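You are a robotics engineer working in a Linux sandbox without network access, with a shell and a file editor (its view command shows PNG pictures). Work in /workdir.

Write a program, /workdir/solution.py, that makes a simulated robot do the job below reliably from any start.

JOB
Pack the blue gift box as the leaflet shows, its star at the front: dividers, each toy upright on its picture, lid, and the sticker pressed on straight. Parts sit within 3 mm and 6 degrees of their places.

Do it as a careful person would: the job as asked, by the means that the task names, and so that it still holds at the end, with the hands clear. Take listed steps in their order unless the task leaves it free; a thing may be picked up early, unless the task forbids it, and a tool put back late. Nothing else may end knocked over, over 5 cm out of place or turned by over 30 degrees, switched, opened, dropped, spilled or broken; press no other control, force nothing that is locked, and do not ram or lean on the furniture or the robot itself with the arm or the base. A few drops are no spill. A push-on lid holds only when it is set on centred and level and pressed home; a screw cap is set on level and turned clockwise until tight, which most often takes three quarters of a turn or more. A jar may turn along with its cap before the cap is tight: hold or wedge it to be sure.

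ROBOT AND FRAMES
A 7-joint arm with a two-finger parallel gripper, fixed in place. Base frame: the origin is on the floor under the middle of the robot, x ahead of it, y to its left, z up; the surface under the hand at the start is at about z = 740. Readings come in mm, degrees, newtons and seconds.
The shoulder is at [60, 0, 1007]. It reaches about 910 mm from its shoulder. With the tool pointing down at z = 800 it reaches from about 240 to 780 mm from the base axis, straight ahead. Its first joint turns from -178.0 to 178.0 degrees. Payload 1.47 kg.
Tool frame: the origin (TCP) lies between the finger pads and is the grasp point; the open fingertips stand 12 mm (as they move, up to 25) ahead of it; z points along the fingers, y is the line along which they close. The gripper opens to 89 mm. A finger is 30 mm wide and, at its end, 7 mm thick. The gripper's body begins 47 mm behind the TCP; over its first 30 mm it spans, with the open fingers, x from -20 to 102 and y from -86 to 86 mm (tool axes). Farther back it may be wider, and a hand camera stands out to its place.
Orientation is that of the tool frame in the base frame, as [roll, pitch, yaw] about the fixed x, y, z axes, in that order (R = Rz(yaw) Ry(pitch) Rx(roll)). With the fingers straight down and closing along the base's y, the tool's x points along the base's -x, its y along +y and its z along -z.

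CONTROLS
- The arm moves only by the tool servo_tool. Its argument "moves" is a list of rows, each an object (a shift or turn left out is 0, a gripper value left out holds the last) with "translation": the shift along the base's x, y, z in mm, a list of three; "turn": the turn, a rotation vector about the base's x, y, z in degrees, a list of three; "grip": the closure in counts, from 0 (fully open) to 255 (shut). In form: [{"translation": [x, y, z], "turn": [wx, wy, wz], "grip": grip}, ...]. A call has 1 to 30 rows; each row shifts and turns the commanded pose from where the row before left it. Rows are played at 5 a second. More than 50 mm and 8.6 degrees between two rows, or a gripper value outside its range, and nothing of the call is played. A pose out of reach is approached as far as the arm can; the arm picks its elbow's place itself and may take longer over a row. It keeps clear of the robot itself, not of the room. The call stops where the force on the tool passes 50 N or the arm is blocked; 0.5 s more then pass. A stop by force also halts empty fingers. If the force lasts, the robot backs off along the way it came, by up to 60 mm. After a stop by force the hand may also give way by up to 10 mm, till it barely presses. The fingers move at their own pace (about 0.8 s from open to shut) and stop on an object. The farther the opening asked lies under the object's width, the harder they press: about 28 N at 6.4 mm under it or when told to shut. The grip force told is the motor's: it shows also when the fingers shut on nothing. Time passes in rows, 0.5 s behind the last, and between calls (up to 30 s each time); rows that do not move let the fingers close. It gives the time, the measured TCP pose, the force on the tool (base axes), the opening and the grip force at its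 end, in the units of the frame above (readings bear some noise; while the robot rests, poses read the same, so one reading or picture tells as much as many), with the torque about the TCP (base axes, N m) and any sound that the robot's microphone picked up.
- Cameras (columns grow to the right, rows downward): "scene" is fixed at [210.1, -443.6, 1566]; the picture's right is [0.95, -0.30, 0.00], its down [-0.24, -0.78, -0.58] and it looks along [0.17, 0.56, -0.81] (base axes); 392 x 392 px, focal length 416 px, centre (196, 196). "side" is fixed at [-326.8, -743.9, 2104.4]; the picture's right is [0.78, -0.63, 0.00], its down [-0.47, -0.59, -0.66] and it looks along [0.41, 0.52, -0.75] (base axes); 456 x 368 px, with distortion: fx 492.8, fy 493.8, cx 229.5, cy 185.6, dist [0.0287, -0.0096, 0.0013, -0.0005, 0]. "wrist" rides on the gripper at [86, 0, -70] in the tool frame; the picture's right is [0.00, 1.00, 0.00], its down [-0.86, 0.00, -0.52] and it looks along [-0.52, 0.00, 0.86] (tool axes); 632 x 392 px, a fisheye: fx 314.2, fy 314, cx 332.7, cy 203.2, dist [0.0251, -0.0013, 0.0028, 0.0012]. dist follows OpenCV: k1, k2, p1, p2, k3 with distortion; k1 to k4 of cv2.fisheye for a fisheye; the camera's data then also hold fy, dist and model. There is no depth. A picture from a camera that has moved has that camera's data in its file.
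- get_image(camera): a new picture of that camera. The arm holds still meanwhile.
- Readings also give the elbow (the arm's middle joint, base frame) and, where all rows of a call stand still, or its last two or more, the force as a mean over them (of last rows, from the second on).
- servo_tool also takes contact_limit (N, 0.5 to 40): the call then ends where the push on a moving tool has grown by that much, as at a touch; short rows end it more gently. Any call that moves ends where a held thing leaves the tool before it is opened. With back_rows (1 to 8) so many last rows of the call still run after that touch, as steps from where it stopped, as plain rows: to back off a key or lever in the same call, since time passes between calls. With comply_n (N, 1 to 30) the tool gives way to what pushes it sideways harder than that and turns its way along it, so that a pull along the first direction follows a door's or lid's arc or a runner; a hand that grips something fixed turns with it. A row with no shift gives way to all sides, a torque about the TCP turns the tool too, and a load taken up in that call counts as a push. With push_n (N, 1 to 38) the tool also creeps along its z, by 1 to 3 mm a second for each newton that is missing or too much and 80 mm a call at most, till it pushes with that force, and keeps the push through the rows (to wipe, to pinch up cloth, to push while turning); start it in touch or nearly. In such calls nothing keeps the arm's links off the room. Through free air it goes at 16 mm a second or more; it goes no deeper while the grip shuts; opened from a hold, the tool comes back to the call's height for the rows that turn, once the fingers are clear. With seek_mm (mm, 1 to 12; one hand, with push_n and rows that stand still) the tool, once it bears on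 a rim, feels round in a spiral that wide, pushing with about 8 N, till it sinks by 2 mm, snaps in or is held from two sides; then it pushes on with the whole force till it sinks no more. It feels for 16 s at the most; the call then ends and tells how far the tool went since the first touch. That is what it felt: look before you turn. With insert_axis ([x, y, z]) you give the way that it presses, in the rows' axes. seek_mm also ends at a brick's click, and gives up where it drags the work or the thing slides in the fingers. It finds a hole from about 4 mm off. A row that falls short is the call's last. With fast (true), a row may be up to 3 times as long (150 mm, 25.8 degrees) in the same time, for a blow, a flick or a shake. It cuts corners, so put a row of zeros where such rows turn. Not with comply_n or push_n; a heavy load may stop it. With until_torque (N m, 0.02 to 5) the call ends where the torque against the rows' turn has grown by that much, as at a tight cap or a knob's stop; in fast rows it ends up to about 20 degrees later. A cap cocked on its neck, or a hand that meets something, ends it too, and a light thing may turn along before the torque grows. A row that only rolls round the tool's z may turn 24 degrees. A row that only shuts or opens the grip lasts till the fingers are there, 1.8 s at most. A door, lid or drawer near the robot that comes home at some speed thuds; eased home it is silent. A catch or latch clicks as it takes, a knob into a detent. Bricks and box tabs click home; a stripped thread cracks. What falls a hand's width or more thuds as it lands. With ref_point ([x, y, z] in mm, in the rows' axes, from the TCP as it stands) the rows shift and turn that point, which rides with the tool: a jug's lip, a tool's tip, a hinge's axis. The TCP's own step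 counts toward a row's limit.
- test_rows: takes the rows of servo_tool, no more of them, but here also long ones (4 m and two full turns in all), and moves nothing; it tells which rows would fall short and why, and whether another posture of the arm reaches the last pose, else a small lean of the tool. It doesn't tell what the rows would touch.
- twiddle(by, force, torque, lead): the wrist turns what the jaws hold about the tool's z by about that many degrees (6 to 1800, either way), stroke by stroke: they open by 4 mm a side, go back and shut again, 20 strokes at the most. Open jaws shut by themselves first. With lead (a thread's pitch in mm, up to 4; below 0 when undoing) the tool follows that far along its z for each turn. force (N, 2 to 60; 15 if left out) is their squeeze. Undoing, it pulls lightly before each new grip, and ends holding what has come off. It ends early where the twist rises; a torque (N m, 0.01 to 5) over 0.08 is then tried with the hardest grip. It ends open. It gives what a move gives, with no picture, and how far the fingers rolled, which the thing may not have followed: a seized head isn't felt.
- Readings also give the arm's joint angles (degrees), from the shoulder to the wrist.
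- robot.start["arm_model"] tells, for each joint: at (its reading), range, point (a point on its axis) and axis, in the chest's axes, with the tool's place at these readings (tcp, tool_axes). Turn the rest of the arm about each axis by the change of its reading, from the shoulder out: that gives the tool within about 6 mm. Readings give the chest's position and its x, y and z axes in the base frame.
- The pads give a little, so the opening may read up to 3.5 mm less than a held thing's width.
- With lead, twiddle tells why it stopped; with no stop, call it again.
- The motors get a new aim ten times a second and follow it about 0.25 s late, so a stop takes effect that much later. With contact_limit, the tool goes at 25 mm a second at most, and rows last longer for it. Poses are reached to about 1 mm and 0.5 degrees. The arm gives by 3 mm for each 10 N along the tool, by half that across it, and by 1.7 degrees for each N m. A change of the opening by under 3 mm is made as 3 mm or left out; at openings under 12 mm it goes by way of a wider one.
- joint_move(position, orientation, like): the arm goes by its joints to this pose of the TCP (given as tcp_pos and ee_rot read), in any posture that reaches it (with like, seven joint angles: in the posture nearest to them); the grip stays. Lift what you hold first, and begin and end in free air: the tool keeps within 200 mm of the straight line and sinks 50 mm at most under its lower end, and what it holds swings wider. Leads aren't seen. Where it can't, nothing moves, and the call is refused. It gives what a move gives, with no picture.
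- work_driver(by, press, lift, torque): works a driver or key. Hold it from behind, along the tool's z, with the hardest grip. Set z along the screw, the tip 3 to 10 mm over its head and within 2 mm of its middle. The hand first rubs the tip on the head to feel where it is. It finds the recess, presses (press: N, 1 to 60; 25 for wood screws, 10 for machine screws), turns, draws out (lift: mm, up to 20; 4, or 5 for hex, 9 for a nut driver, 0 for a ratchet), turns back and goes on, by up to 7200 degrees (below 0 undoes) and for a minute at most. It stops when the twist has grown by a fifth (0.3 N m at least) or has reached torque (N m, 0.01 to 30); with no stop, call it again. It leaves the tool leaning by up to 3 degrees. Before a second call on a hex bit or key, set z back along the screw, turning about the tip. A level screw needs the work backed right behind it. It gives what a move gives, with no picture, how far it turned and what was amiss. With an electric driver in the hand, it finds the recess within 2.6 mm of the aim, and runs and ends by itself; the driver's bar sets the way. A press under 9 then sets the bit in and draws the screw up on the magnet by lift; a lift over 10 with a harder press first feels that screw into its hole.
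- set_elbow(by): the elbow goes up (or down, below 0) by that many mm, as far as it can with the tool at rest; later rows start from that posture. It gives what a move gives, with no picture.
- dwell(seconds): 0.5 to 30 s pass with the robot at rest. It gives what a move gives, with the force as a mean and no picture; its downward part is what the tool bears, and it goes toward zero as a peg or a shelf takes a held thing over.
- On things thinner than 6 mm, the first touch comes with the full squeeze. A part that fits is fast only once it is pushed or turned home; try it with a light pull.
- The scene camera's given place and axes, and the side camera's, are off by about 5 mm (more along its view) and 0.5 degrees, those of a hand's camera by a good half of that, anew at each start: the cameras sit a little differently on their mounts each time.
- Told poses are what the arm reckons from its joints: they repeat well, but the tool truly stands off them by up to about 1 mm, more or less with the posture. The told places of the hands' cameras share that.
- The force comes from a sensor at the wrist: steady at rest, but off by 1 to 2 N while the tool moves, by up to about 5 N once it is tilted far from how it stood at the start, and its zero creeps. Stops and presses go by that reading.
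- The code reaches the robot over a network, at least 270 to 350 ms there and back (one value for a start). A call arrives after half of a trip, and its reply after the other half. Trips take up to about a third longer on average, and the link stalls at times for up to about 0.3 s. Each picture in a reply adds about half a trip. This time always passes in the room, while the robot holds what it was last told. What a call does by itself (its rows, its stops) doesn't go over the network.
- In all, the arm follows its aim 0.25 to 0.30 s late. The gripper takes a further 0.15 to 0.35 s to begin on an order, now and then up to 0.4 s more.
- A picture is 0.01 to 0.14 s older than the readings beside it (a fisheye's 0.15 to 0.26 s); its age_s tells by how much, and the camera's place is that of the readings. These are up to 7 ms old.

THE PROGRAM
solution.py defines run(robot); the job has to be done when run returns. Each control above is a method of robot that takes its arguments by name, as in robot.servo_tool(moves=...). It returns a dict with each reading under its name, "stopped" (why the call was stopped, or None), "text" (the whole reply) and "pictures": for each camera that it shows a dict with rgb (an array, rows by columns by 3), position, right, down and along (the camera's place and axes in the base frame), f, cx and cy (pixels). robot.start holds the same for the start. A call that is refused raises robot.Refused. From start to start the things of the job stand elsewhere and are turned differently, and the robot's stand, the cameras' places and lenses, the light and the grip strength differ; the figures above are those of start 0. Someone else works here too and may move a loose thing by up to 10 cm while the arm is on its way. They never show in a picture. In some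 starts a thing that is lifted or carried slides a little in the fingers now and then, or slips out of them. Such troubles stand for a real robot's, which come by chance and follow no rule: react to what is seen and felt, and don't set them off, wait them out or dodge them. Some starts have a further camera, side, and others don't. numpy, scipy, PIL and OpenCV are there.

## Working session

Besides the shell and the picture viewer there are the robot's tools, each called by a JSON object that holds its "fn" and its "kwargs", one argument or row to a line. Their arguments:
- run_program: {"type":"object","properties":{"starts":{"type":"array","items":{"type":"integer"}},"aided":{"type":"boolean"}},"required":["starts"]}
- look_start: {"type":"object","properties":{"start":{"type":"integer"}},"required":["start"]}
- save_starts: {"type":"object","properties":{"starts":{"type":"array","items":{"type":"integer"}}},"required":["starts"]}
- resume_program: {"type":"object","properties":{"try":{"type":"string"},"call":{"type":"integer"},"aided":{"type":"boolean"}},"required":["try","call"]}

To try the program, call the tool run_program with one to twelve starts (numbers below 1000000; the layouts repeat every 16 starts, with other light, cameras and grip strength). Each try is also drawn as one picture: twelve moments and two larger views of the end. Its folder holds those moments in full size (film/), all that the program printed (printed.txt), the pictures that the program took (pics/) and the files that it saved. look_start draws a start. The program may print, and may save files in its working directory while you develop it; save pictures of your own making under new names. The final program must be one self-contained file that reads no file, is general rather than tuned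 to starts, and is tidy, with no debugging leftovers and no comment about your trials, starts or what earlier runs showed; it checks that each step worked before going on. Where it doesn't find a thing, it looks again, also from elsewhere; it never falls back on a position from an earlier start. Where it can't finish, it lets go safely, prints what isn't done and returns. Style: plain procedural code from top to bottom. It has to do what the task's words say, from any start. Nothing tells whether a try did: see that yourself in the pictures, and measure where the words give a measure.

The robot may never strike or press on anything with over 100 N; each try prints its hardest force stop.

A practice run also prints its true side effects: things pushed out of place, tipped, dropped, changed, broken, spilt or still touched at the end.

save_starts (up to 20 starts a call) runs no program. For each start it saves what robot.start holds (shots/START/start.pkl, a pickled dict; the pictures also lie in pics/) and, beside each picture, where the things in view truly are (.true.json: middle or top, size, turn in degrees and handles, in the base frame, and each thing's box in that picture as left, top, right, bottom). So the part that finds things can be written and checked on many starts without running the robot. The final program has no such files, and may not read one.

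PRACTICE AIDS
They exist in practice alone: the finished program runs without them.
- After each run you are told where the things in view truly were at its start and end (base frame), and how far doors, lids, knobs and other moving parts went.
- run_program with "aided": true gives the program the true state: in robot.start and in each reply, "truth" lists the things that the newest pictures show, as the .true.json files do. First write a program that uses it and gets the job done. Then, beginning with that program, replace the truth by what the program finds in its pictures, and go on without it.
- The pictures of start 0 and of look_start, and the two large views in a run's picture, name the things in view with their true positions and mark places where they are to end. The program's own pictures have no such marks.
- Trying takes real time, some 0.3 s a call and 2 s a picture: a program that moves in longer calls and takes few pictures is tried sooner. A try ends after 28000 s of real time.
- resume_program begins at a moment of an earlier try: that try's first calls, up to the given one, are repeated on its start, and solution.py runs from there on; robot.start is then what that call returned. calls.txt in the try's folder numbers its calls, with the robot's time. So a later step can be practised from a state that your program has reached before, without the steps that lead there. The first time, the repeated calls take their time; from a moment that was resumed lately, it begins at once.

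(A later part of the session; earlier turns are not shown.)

```bash
cd /workdir; ls runs/003_start0 runs/003_start0/pics | head -80; head -c 2500 runs/003_start0/printed.txt; head -20 runs/003_start0/calls.txt; python3 -c "
import pickle,cv2,numpy as np,glob
d='runs/003_start0/'
f=glob.glob(d+'**/leaf0.pkl',recursive=True)[0]; d=f[:-9]
def g(n): return pickle.load(open(d+n+'.pkl','rb'))['pictures']['wrist']['rgb'][:,:,::-1]
r=pickle.load(open(f,'rb')); print(r.keys(), r['text'])
L=[cv2.rotate(g(f'leaf{k}'),cv2.ROTATE_180) for k in range(7)]
cv2.imwrite('v/leaf0.png',cv2.resize(L[0],None,fx=2.5,fy=2.5,interpolation=cv2.INTER_CUBIC))
cv2.imwrite('v/leaf.png',np.vstack([np.hstack([L[1],L[2],L[3]]),np.hstack([L[6],L[5],L[4]])]))
O=[g(f'obj{k}') for k in range(11)]+[L[0]]
cv2.imwrite('v/obj.png',np.vstack([np.hstack(O[i*3:i*3+3]) for i in range(4)]))
"
```

```text
runs/003_start0:
calls.txt
film
film.png
leaf0.pkl
leaf1.pkl
leaf2.pkl
leaf3.pkl
leaf4.pkl
leaf5.pkl
leaf6.pkl
obj0.pkl
obj1.pkl
obj10.pkl
obj2.pkl
obj3.pkl
obj4.pkl
obj5.pkl
obj6.pkl
obj7.pkl
obj8.pkl
obj9.pkl
pics
printed.txt
solution.py

runs/003_start0/pics:
000_scene.json
000_scene.png
000_side.json
000_side.png
000_wrist.json
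000_wrist.png
003_wrist.json
003_wrist.png
006_wrist.json
006_wrist.png
008_wrist.json
008_wrist.png
010_wrist.json
010_wrist.png
013_wrist.json
013_wrist.png
015_wrist.json
015_wrist.png
018_wrist.json
018_wrist.png
024_wrist.json
024_wrist.png
029_wrist.json
029_wrist.png
034_wrist.json
034_wrist.png
039_wrist.json
039_wrist.png
044_wrist.json
044_wrist.png
049_wrist.json
049_wrist.png
054_wrist.json
054_wrist.png
059_wrist.json
059_wrist.png
064_wrist.json
064_wrist.png
069_wrist.json
069_wrist.png
074_wrist.json
074_wrist.png
dict_keys(['stopped', 'text', 'time_s', 'tcp_pos', 'ee_rot', 'contact_force', 'wrist_torque', 'width', 'grasp_force', 'joint angles', 'elbow', 'chest position', 'chest axes', 'truth', 'pictures', 'arm_model'])
[{'name': 'toy gift box', 'centre': [479.0, 163.0, 771.0], 'size': [176.0, 158.0, 62.0], 'yaw': -89.0, 'tilt': 0, 'foot_top_z': [740.0, 802.0]}, {'name': 'long divider', 'centre': [356.0, 451.0, 763.0], 'size': [169.0, 3.0, 36.0], 'yaw': -77.0, 'tilt': 0, 'foot_top_z': [745.0, 781.0]}]
time_s: 1.7
tcp_pos: [399.8, 199.6, 1049.9]
ee_rot: [179.9, 0.0, 180.0]
contact_force: [0.1, 0.1, 0.2]
wrist_torque: [-0.02, 0.02, 0.0]
width: 88.8
grasp_force: 0.0
joint angles: [37.9, -16.7, -6.5, 120.3, -1.9, 76.2, -147.9]
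elbow: [36.9, -26.0, 1303.0]
joints allow a turn about the tool's z of: [340.0, -30.0]
chest position: [0.0, -0.0, 1007.1]
chest axes: [[1.0, -0.0001, 0.0], [0.0001, 1.0, 0.0], [0.0, 0.0, 1.0]] dict_keys(['stopped', 'text', 'time_s', 'tcp_pos', 'ee_rot', 'contact_force', 'wrist_torque', 'width', 'grasp_force', 'joint angles', 'elbow', "joints allow a turn about the tool's z of", 'chest position', 'chest axes', 'truth', 'pictures']) dict_keys([])
[ 583.23910558  230.         1045.12818025] [584.0, 230.8, 1045.0] [179.9, 28.5, 179.7] 3.7
[ 707.19569124  350.         1045.18330309] [706.9, 350.6, 1044.9] [-179.9, 29.0, 179.8] 6.0
[ 707.19569124  230.         1045.18330309] [706.6, 229.5, 1045.6] [179.9, 29.2, -179.6] 8.1
[ 707.19569124  110.         1045.18330309] [707.2, 110.9, 1044.6] [179.9, 28.9, -179.9] 10.2
[647.19569124 110.         935.18330309] [647.9, 109.2, 936.2] [179.9, 29.1, 180.0] 12.3
[647.19569124 230.         935.18330309] [647.4, 229.6, 934.6] [-179.5, 28.8, 179.8] 15.2
[647.19569124 350.         935.18330309] [646.4, 350.3, 935.5] [-180.0, 28.8, -179.7] 17.5
[516.35799901 163.         895.64227955] [517.0, 162.8, 895.8] [-179.9, -31.1, 179.9] 25.5 [22.1, 32.3, -8.7, 84.2, 11.5, 94.4, -168.7]
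[461.77665373 163.         871.23021458] [462.5, 163.0, 871.9] [-180.0, -0.5, -179.9] 30.4 [27.6, 1.1, -5.7, 132.4, 0.4, 46.9, -158.4]
[479.         145.77665373 871.23021458] [475.1, 149.0, 956.9] [-179.9, -0.1, -109.4] 36.9 [145.8, -107.2, -46.4, 115.8, -88.3, 136.3, -175.3]
[332.85444824 445.73166908 864.05654   ] [332.9, 446.5, 864.3] [-180.0, 13.8, -167.0] 44.2 [173.4, -81.9, -79.7, 116.6, -91.9, 97.3, -83.3]
[409.41622919 463.40734896 865.64190888] [359.7, 451.8, 959.4] [179.8, -1.9, -167.0] 49.3 [175.3, -53.3, -90.6, 95.2, -51.6, 86.7, 1 1.7 s servo_tool
2 3.7 s servo_tool
3 4.0 s get_image
4 6.0 s servo_tool
5 6.3 s get_image
6 8.1 s servo_tool
7 8.5 s get_image
8 10.2 s servo_tool
9 10.6 s get_image
10 12.3 s servo_tool
11 12.7 s get_image
12 15.2 s servo_tool
13 15.6 s get_image
14 17.5 s servo_tool
15 17.9 s get_image
16 21.2 s servo_tool
17 22.3 s servo_tool
18 24.2 s servo_tool
19 25.5 s servo_tool
20 25.8 s get_image
dict_keys(['stopped', 'text', 'taken', 'truth', 'pictures']) taken
```

View /workdir/v/leaf0.png

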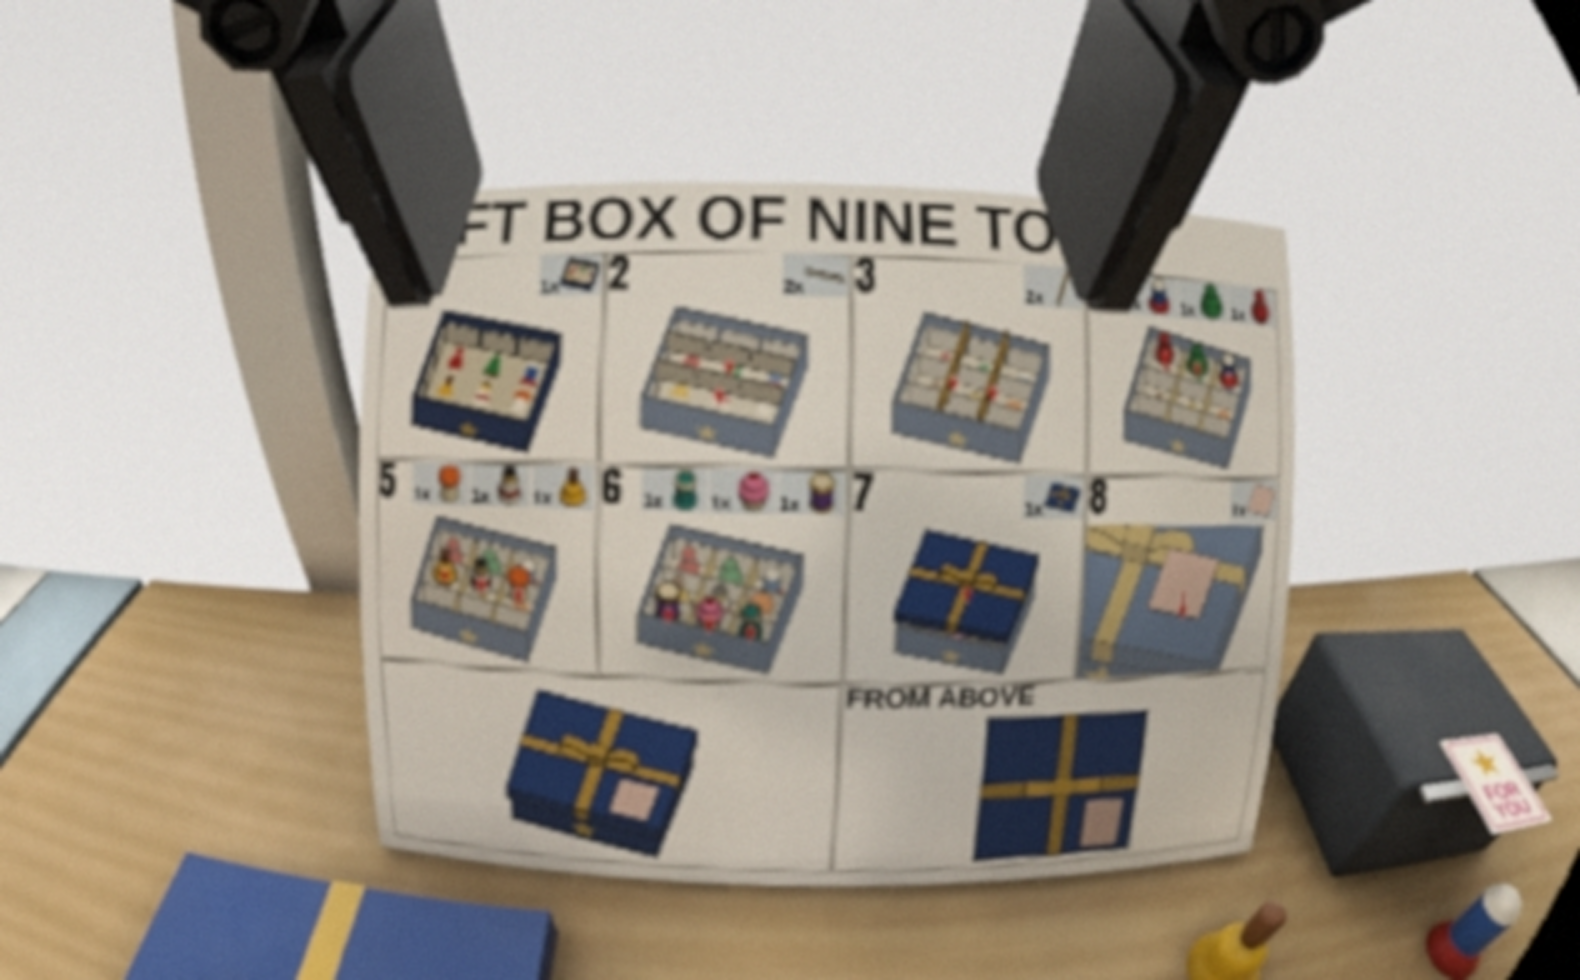

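View /workdir/v/leaf.png

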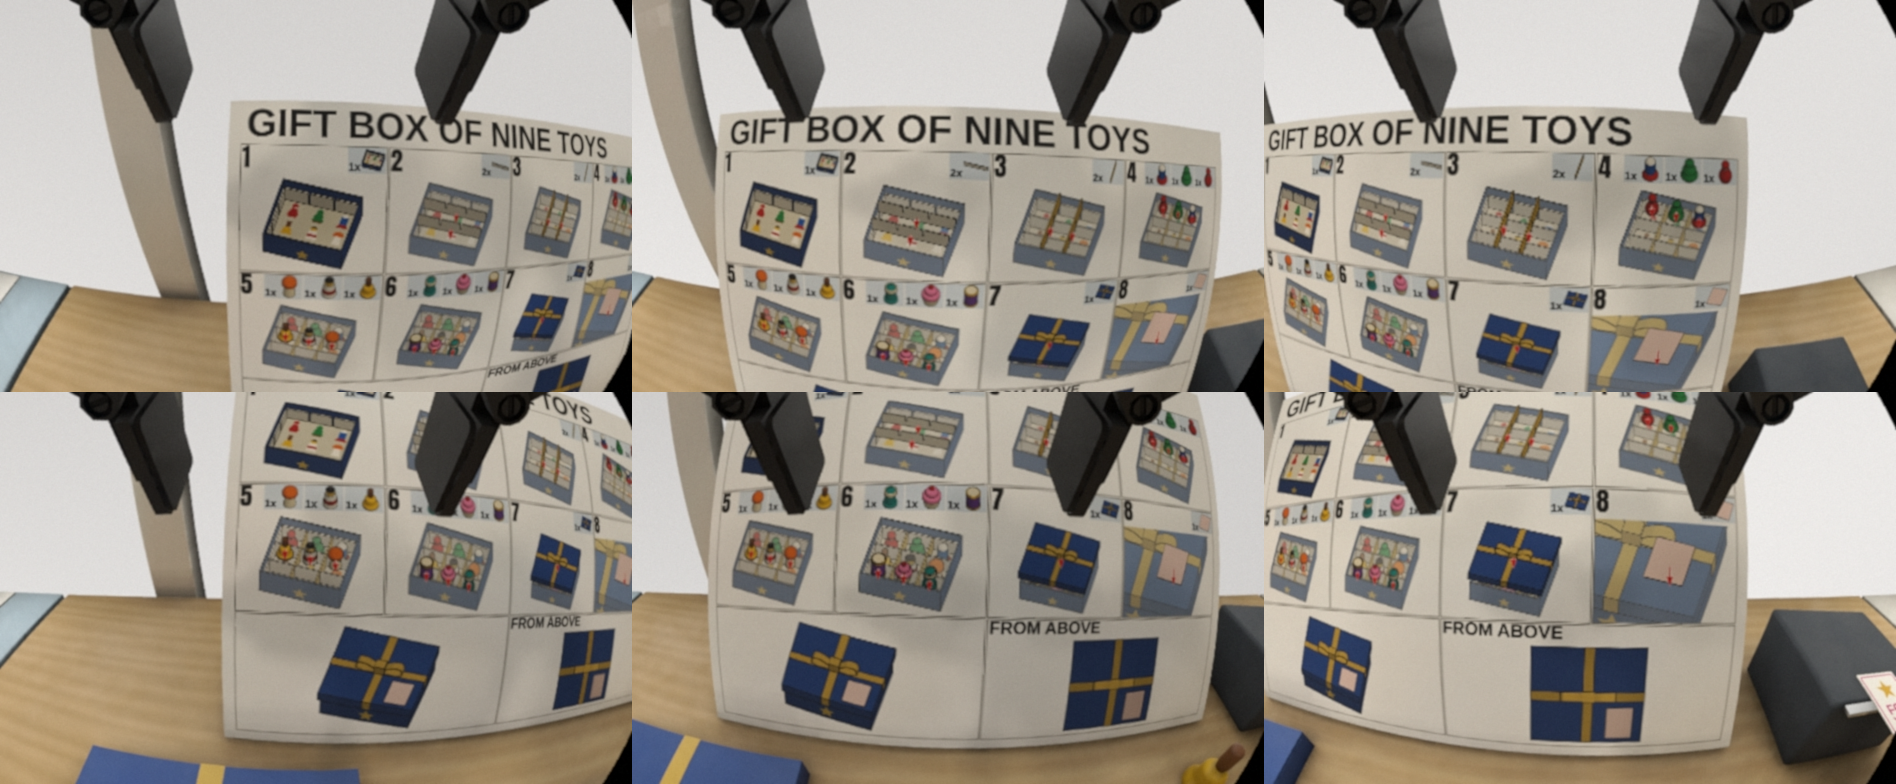

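View /workdir/v/obj.png

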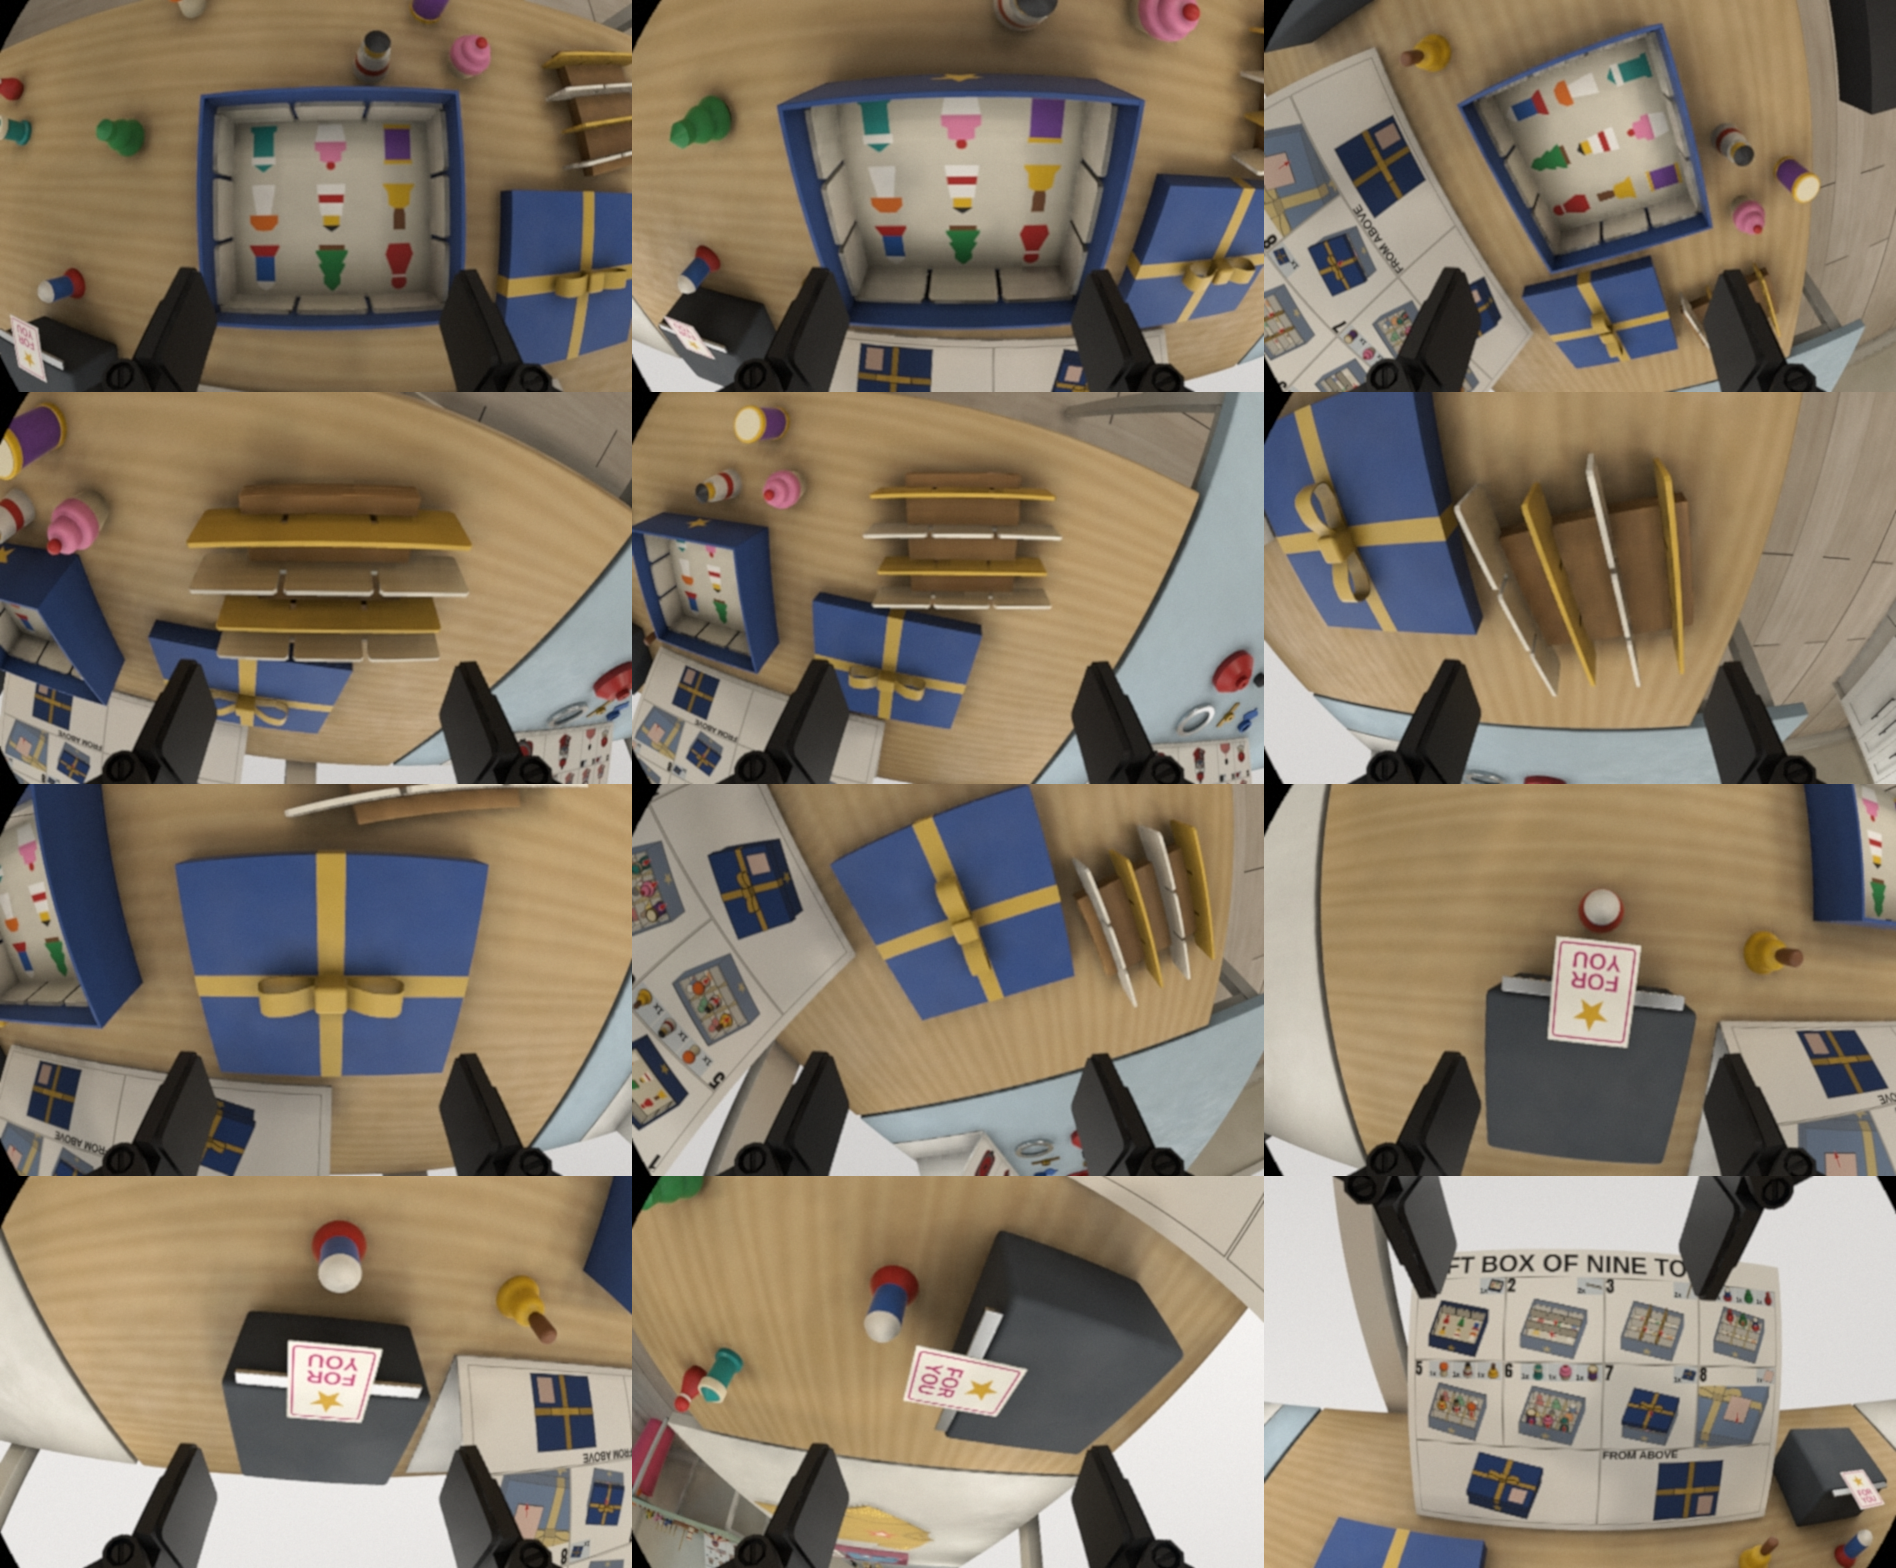

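```bash
cd /workdir; python3 -c "
import cv2,numpy as np
a=cv2.imread('runs/002_start5/pics/000_scene.png');b=cv2.imread('runs/002_start5/pics/000_wrist.png')
cv2.imwrite('v/t.png',cv2.resize(np.hstack([a,b]),None,fx=1.8,fy=1.8,interpolation=cv2.INTER_CUBIC))
"; ls runs/003_start0/film
```

```text
00_0s.png
01_6s.png
02_17s.png
03_24s.png
04_30s.png
05_42s.png
06_48s.png
07_61s.png
08_67s.png
09_74s.png
10_85s.png
11_87s.png
```

View /workdir/v/t.png

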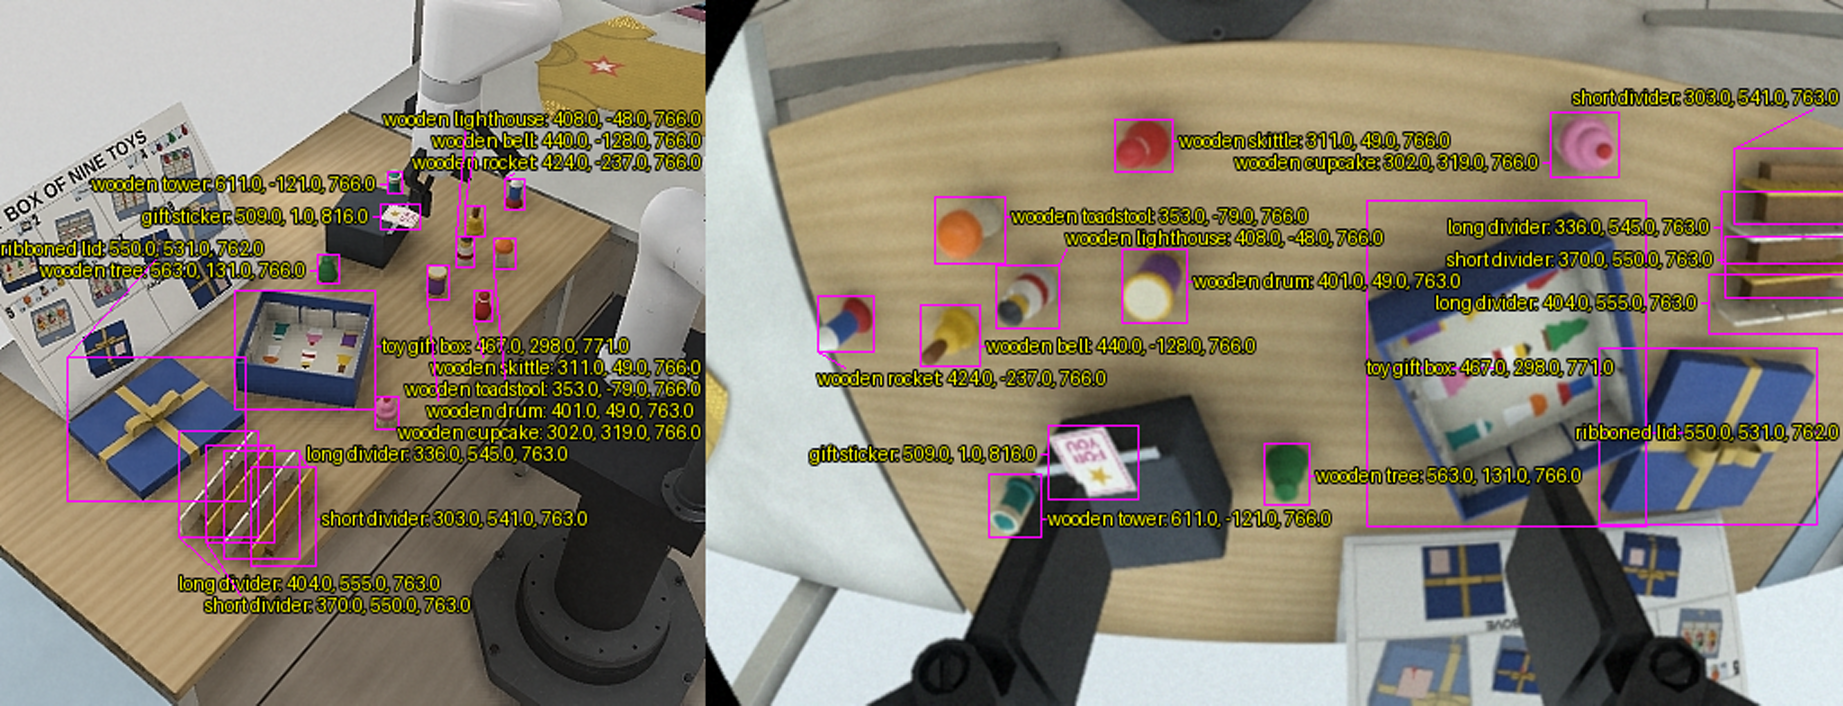

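View /workdir/runs/003_start0/film.png

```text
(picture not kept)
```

```bash
cd /workdir; cat > common_x.py <<'E'
import numpy as np, pickle, cv2
from scipy.spatial.transform import Rotation as Rot
np.set_printoptions(precision=2, suppress=True, linewidth=200)
def Rz(a):
    return Rot.from_euler('z', a, degrees=True).as_matrix()
DOWN = np.diag([-1.0, 1.0, -1.0])
def ori(yaw, pitch=0.0):
    return Rz(yaw) @ Rot.from_euler('y', -pitch, degrees=True).as_matrix() @ DOWN
S = {}
def note(r):
    S['r'] = r
    S['p'] = np.array(r['tcp_pos'], float)
    S['R'] = Rot.from_euler('xyz', r['ee_rot'], degrees=True).as_matrix()
    S['q'] = np.array(r['joint angles'], float)
    return r
def wrap(a): return (a + 180) % 360 - 180
def azi(p): return np.degrees(np.arctan2(p[1], p[0] - 60))
def yaw_of(R): return np.degrees(np.arctan2(-R[0, 1], R[1, 1]))
def go(robot, p, R=None, grip=None, step=45.0, **kw):
    p = np.array(p, float)
    R = S['R'] if R is None else R
    d = p - S['p']
    w = Rot.from_matrix(R @ S['R'].T).as_rotvec(degrees=True)
    n = int(max(1, np.ceil(np.linalg.norm(d) / step), np.ceil(np.linalg.norm(w) / 8.0)))
    row = {'translation': (d / n).tolist(), 'turn': (w / n).tolist()}
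    if grip is not None: row['grip'] = grip
    while n > 0:
        k = min(n, 30)
        r = note(robot.servo_tool(moves=[row] * k, **kw))
        n -= k
        if r['stopped']: print('stopped', r['stopped']); break
    return r
def travel(robot, p, yaw, pitch=0.0, grip=None):
    y0 = yaw_of(S['R'])
    q7 = wrap(azi(p) - yaw - 180)
    guess = y0 + (azi(p) - azi(S['p'])) - (q7 - S['q'][6])
    y1 = guess + wrap(yaw - guess)
    n = int(np.ceil(abs(y1 - y0) / 120 + 1e-6))
    p0 = S['p'].copy()
    for k in range(1, n + 1):
        r = go(robot, p0 + (np.array(p) - p0) * k / n, ori(y0 + (y1 - y0) * k / n, pitch), grip)
    return r
def shot(robot, name, cam='wrist'):
    r = robot.get_image(camera=cam)
    r = dict(r); r['p'] = S['p']; r['R'] = S['R']; r['width'] = S['r']['width']
    pickle.dump(r, open(name + '.pkl', 'wb'))
    return r
def campose(target, dist, yaw, elev):
    R = ori(yaw, elev - 31.1)
    along = R @ np.array([-0.517, 0, 0.856])
    c = np.array(target) - along * dist
    return c - R @ np.array([86, 0, -70.0]), elev - 31.1
def tr(r, name):
    return [t for t in r['truth'] if t['name'] == name]
def show(tag, r=None):
    r = r or S['r']
    print(tag, r['time_s'], r['tcp_pos'], r['ee_rot'], 'F', r['contact_force'], 'T', r['wrist_torque'], 'w', r['width'], r['grasp_force'], 'q', r['joint angles'], r['stopped'] or '')
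E
cat > ex2.py <<'E'
def run(robot):
    r = note(robot.start)
    travel(robot, [480, -230, 950], -180); show('a')
    for k in range(3):
        note(robot.servo_tool(moves=[{}])); show('zero')
    for d in [0.3, 0.3, 0.3, 0.3, -0.3, -0.3, -0.3, -0.3, 1, 1, -1, -1, 5, -5, 5, -5]:
        note(robot.servo_tool(moves=[{'translation': [d, d, d]}])); show(f'd{d}')
    for d in [0.2, 0.2, 0.2, -0.2, -0.2, -0.2]:
        note(robot.servo_tool(moves=[{'turn': [d, d, d]}])); show(f't{d}')
    for k in range(3):
        go(robot, [480, -230, 790], ori(180)); show('go')
    for g in [0, 64, 128, 160, 192, 224, 240, 255]:
        note(robot.servo_tool(moves=[{'grip': g}]))
        go(robot, [480, -230, 772], ori(180)); show(f'g{g}')
        r = go(robot, [480, -230, 742], ori(180), step=2, contact_limit=4); show('touch')
        if g == 0: print(r['text'])
        note(robot.dwell(seconds=0.5)); show('dw')
        go(robot, [480, -230, 790], ori(180))
        if g in (128, 224, 255): shot(robot, f'fing{g}')
    go(robot, [480, -230, 920], ori(180), grip=0)
    k = 0
    for yaw in [-45, -135, -225, -315]:
        for el, d in [(10, 190), (35, 190)]:
            p, pitch = campose([479, 163, 770], d, yaw, el)
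            travel(robot, [p[0], p[1], 900], yaw, pitch)
            go(robot, p); show(f'box{k}')
            shot(robot, f'box{k}'); k += 1
            go(robot, [p[0], p[1], 900])
E
cat common_x.py ex2.py > solution.py
```

```text
(no output)
```

{"fn": "run_program", "kwargs": {
  "starts": [0],
  "aided": true
}}

```text
start 0: the program ran to its end; ended at 149 s after 107 calls; force stops 0; side effects: none; picture: runs/004_start0/film.png
truly, at the start (base frame, mm): toy gift box middle [479.0, 163.0, 771.0], turned -89.0 degrees; long divider middle [356.0, 451.0, 763.0], turned -77.0 degrees; short divider middle [323.0, 444.0, 763.0], turned -77.0 degrees; long divider middle [423.0, 466.0, 763.0], turned -77.0 degrees; short divider middle [390.0, 459.0, 763.0], turned -77.0 degrees; wooden skittle middle [333.0, -241.0, 766.0], turned -172.0 degrees; wooden tree middle [415.0, -26.0, 766.0], turned -120.0 degrees; wooden rocket middle [562.0, -111.0, 766.0], turned -168.0 degrees; wooden bell middle [590.0, 23.0, 766.0], turned 13.0 degrees; wooden lighthouse middle [356.0, 197.0, 766.0], turned 69.0 degrees; wooden toadstool middle [279.0, 25.0, 766.0], turned -101.0 degrees; wooden drum middle [290.0, 252.0, 763.0], turned -27.0 degrees; wooden cupcake middle [349.0, 280.0, 766.0], turned -160.0 degrees; wooden tower middle [391.0, -210.0, 766.0], turned -69.0 degrees; ribboned lid middle [547.0, 405.0, 762.0], turned -90.0 degrees; gift sticker middle [610.0, -116.0, 816.0], turned -96.0 degrees
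truly, at the end (base frame, mm): toy gift box middle [479.0, 163.0, 771.0], turned -89.0 degrees; long divider middle [356.0, 451.0, 763.0], turned -77.0 degrees; short divider middle [323.0, 444.0, 763.0], turned -77.0 degrees; long divider middle [423.0, 466.0, 763.0], turned -77.0 degrees; short divider middle [390.0, 459.0, 763.0], turned -77.0 degrees; wooden skittle middle [333.0, -241.0, 766.0], turned -172.0 degrees; wooden tree middle [415.0, -26.0, 766.0], turned -120.0 degrees; wooden rocket middle [562.0, -111.0, 766.0], turned -168.0 degrees; wooden bell middle [590.0, 23.0, 766.0], turned 13.0 degrees; wooden lighthouse middle [356.0, 197.0, 766.0], turned 69.0 degrees; wooden toadstool middle [279.0, 25.0, 766.0], turned -101.0 degrees; wooden drum middle [290.0, 252.0, 763.0], turned -27.0 degrees; wooden cupcake middle [349.0, 280.0, 766.0], turned -160.0 degrees; wooden tower middle [391.0, -210.0, 766.0], turned -69.0 degrees; ribboned lid middle [547.0, 405.0, 762.0], turned -90.0 degrees; gift sticker middle [610.0, -116.0, 816.0], turned -96.0 degrees
ow lies on the row's line, as far along as the tool got
touch 91.5 [479.7, -230.1, 765.1] [179.9, 0.2, 0.0] F [0.0, 0.2, 0.7] T [-0.01, -0.01, 0.01] w 6.1 0.1 q [-6.3, 23.1, -22.0, 126.2, 15.2, 33.4, -39.5] stopped in row 6: the force on the tool changed by as much as was asked; the commanded pose now lies on the row's line, as far along as the tool got
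dw 92.9 [479.6, -230.2, 765.1] [179.9, 0.2, 0.0] F [0.1, -0.1, 0.2] T [0.02, 0.02, 0.0] w 6.1 0.0 q [-6.3, 23.1, -22.0, 126.2, 15.1, 33.4, -39.4] 
g255 96.5 [480.3, -230.2, 772.4] [179.9, 0.3, 0.0] F [-0.1, -0.1, -0.1] T [0.01, -0.02, -0.01] w 0.0 22.4 q [-6.0, 22.1, -22.4, 126.0, 14.2, 34.5, -38.8] 
stopped stopped in row 7: the force on the tool changed by as much as was asked; the commanded pose now lies on the row's line, as far along as the tool got
touch 98.6 [480.4, -229.6, 764.4] [179.9, 0.3, 0.0] F [0.2, -0.2, 0.3] T [0.04, 0.04, 0.0] w 0.0 22.2 q [-6.5, 23.2, -21.8, 126.0, 15.0, 33.4, -39.3] stopped in row 7: the force on the tool changed by as much as was asked; the commanded pose now lies on the row's line, as far along as the tool got
dw 100.0 [480.5, -229.7, 764.4] [179.9, 0.3, 0.0] F [0.1, 0.0, 0.0] T [0.02, 0.01, 0.0] w 0.0 22.2 q [-6.5, 23.2, -21.8, 126.0, 15.0, 33.4, -39.3] 
box0 110.4 [494.2, 147.3, 860.6] [179.9, -21.2, 134.7] F [-0.4, -0.1, -0.2] T [0.02, -0.05, -0.02] w 88.8 0.1 q [17.3, 14.3, -6.8, 117.0, 21.7, 62.8, -136.5] 
box1 114.9 [465.1, 176.5, 861.9] [-179.7, 4.0, 135.2] F [0.1, -0.1, 0.3] T [0.03, 0.02, -0.01] w 88.8 0.0 q [26.3, 2.7, -1.4, 132.9, -5.5, 43.5, -106.2] 
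box2 121.1 [464.4, 147.3, 860.7] [-179.9, -21.4, 44.8] F [0.4, -0.2, -0.2] T [0.03, 0.05, 0.02] w 88.8 0.1 q [22.2, -6.5, -2.8, 150.4, 28.2, 18.8, -50.8] 
box3 125.8 [492.2, 176.8, 862.2] [-179.8, 4.2, 45.0] F [-0.3, -0.2, 0.0] T [0.02, -0.04, 0.0] w 88.8 0.0 q [18.2, 10.0, 4.8, 122.2, -2.8, 51.8, -20.3] 
box4 131.9 [463.9, 178.0, 860.5] [179.7, -21.1, -44.9] F [0.4, -0.2, 0.3] T [0.03, 0.07, -0.01] w 88.8 0.1 q [20.2, 1.7, 11.0, 136.2, -32.3, 41.8, 100.4] 
box5 136.5 [491.8, 149.5, 860.7] [-179.9, 3.9, -44.8] F [-0.4, -0.1, -0.1] T [0.01, -0.07, -0.01] w 88.8 0.0 q [14.1, 7.1, 3.7, 126.9, 4.1, 47.8, 59.8] 
box6 142.7 [493.9, 178.8, 861.3] [-180.0, -20.9, -134.9] F [-0.7, -0.1, 0.0] T [0.0, -0.12, 0.01] w 88.8 0.0 q [30.0, 22.1, -5.0, 104.3, -5.3, 73.4, 162.4] 
box7 147.3 [465.9, 150.2, 861.0] [179.9, 3.9, -135.1] F [0.1, 0.1, -0.3] T [-0.02, 0.0, -0.01] w 88.8 0.1 q [26.4, -0.2, -6.8, 137.1, 2.8, 39.6, 152.7]
```

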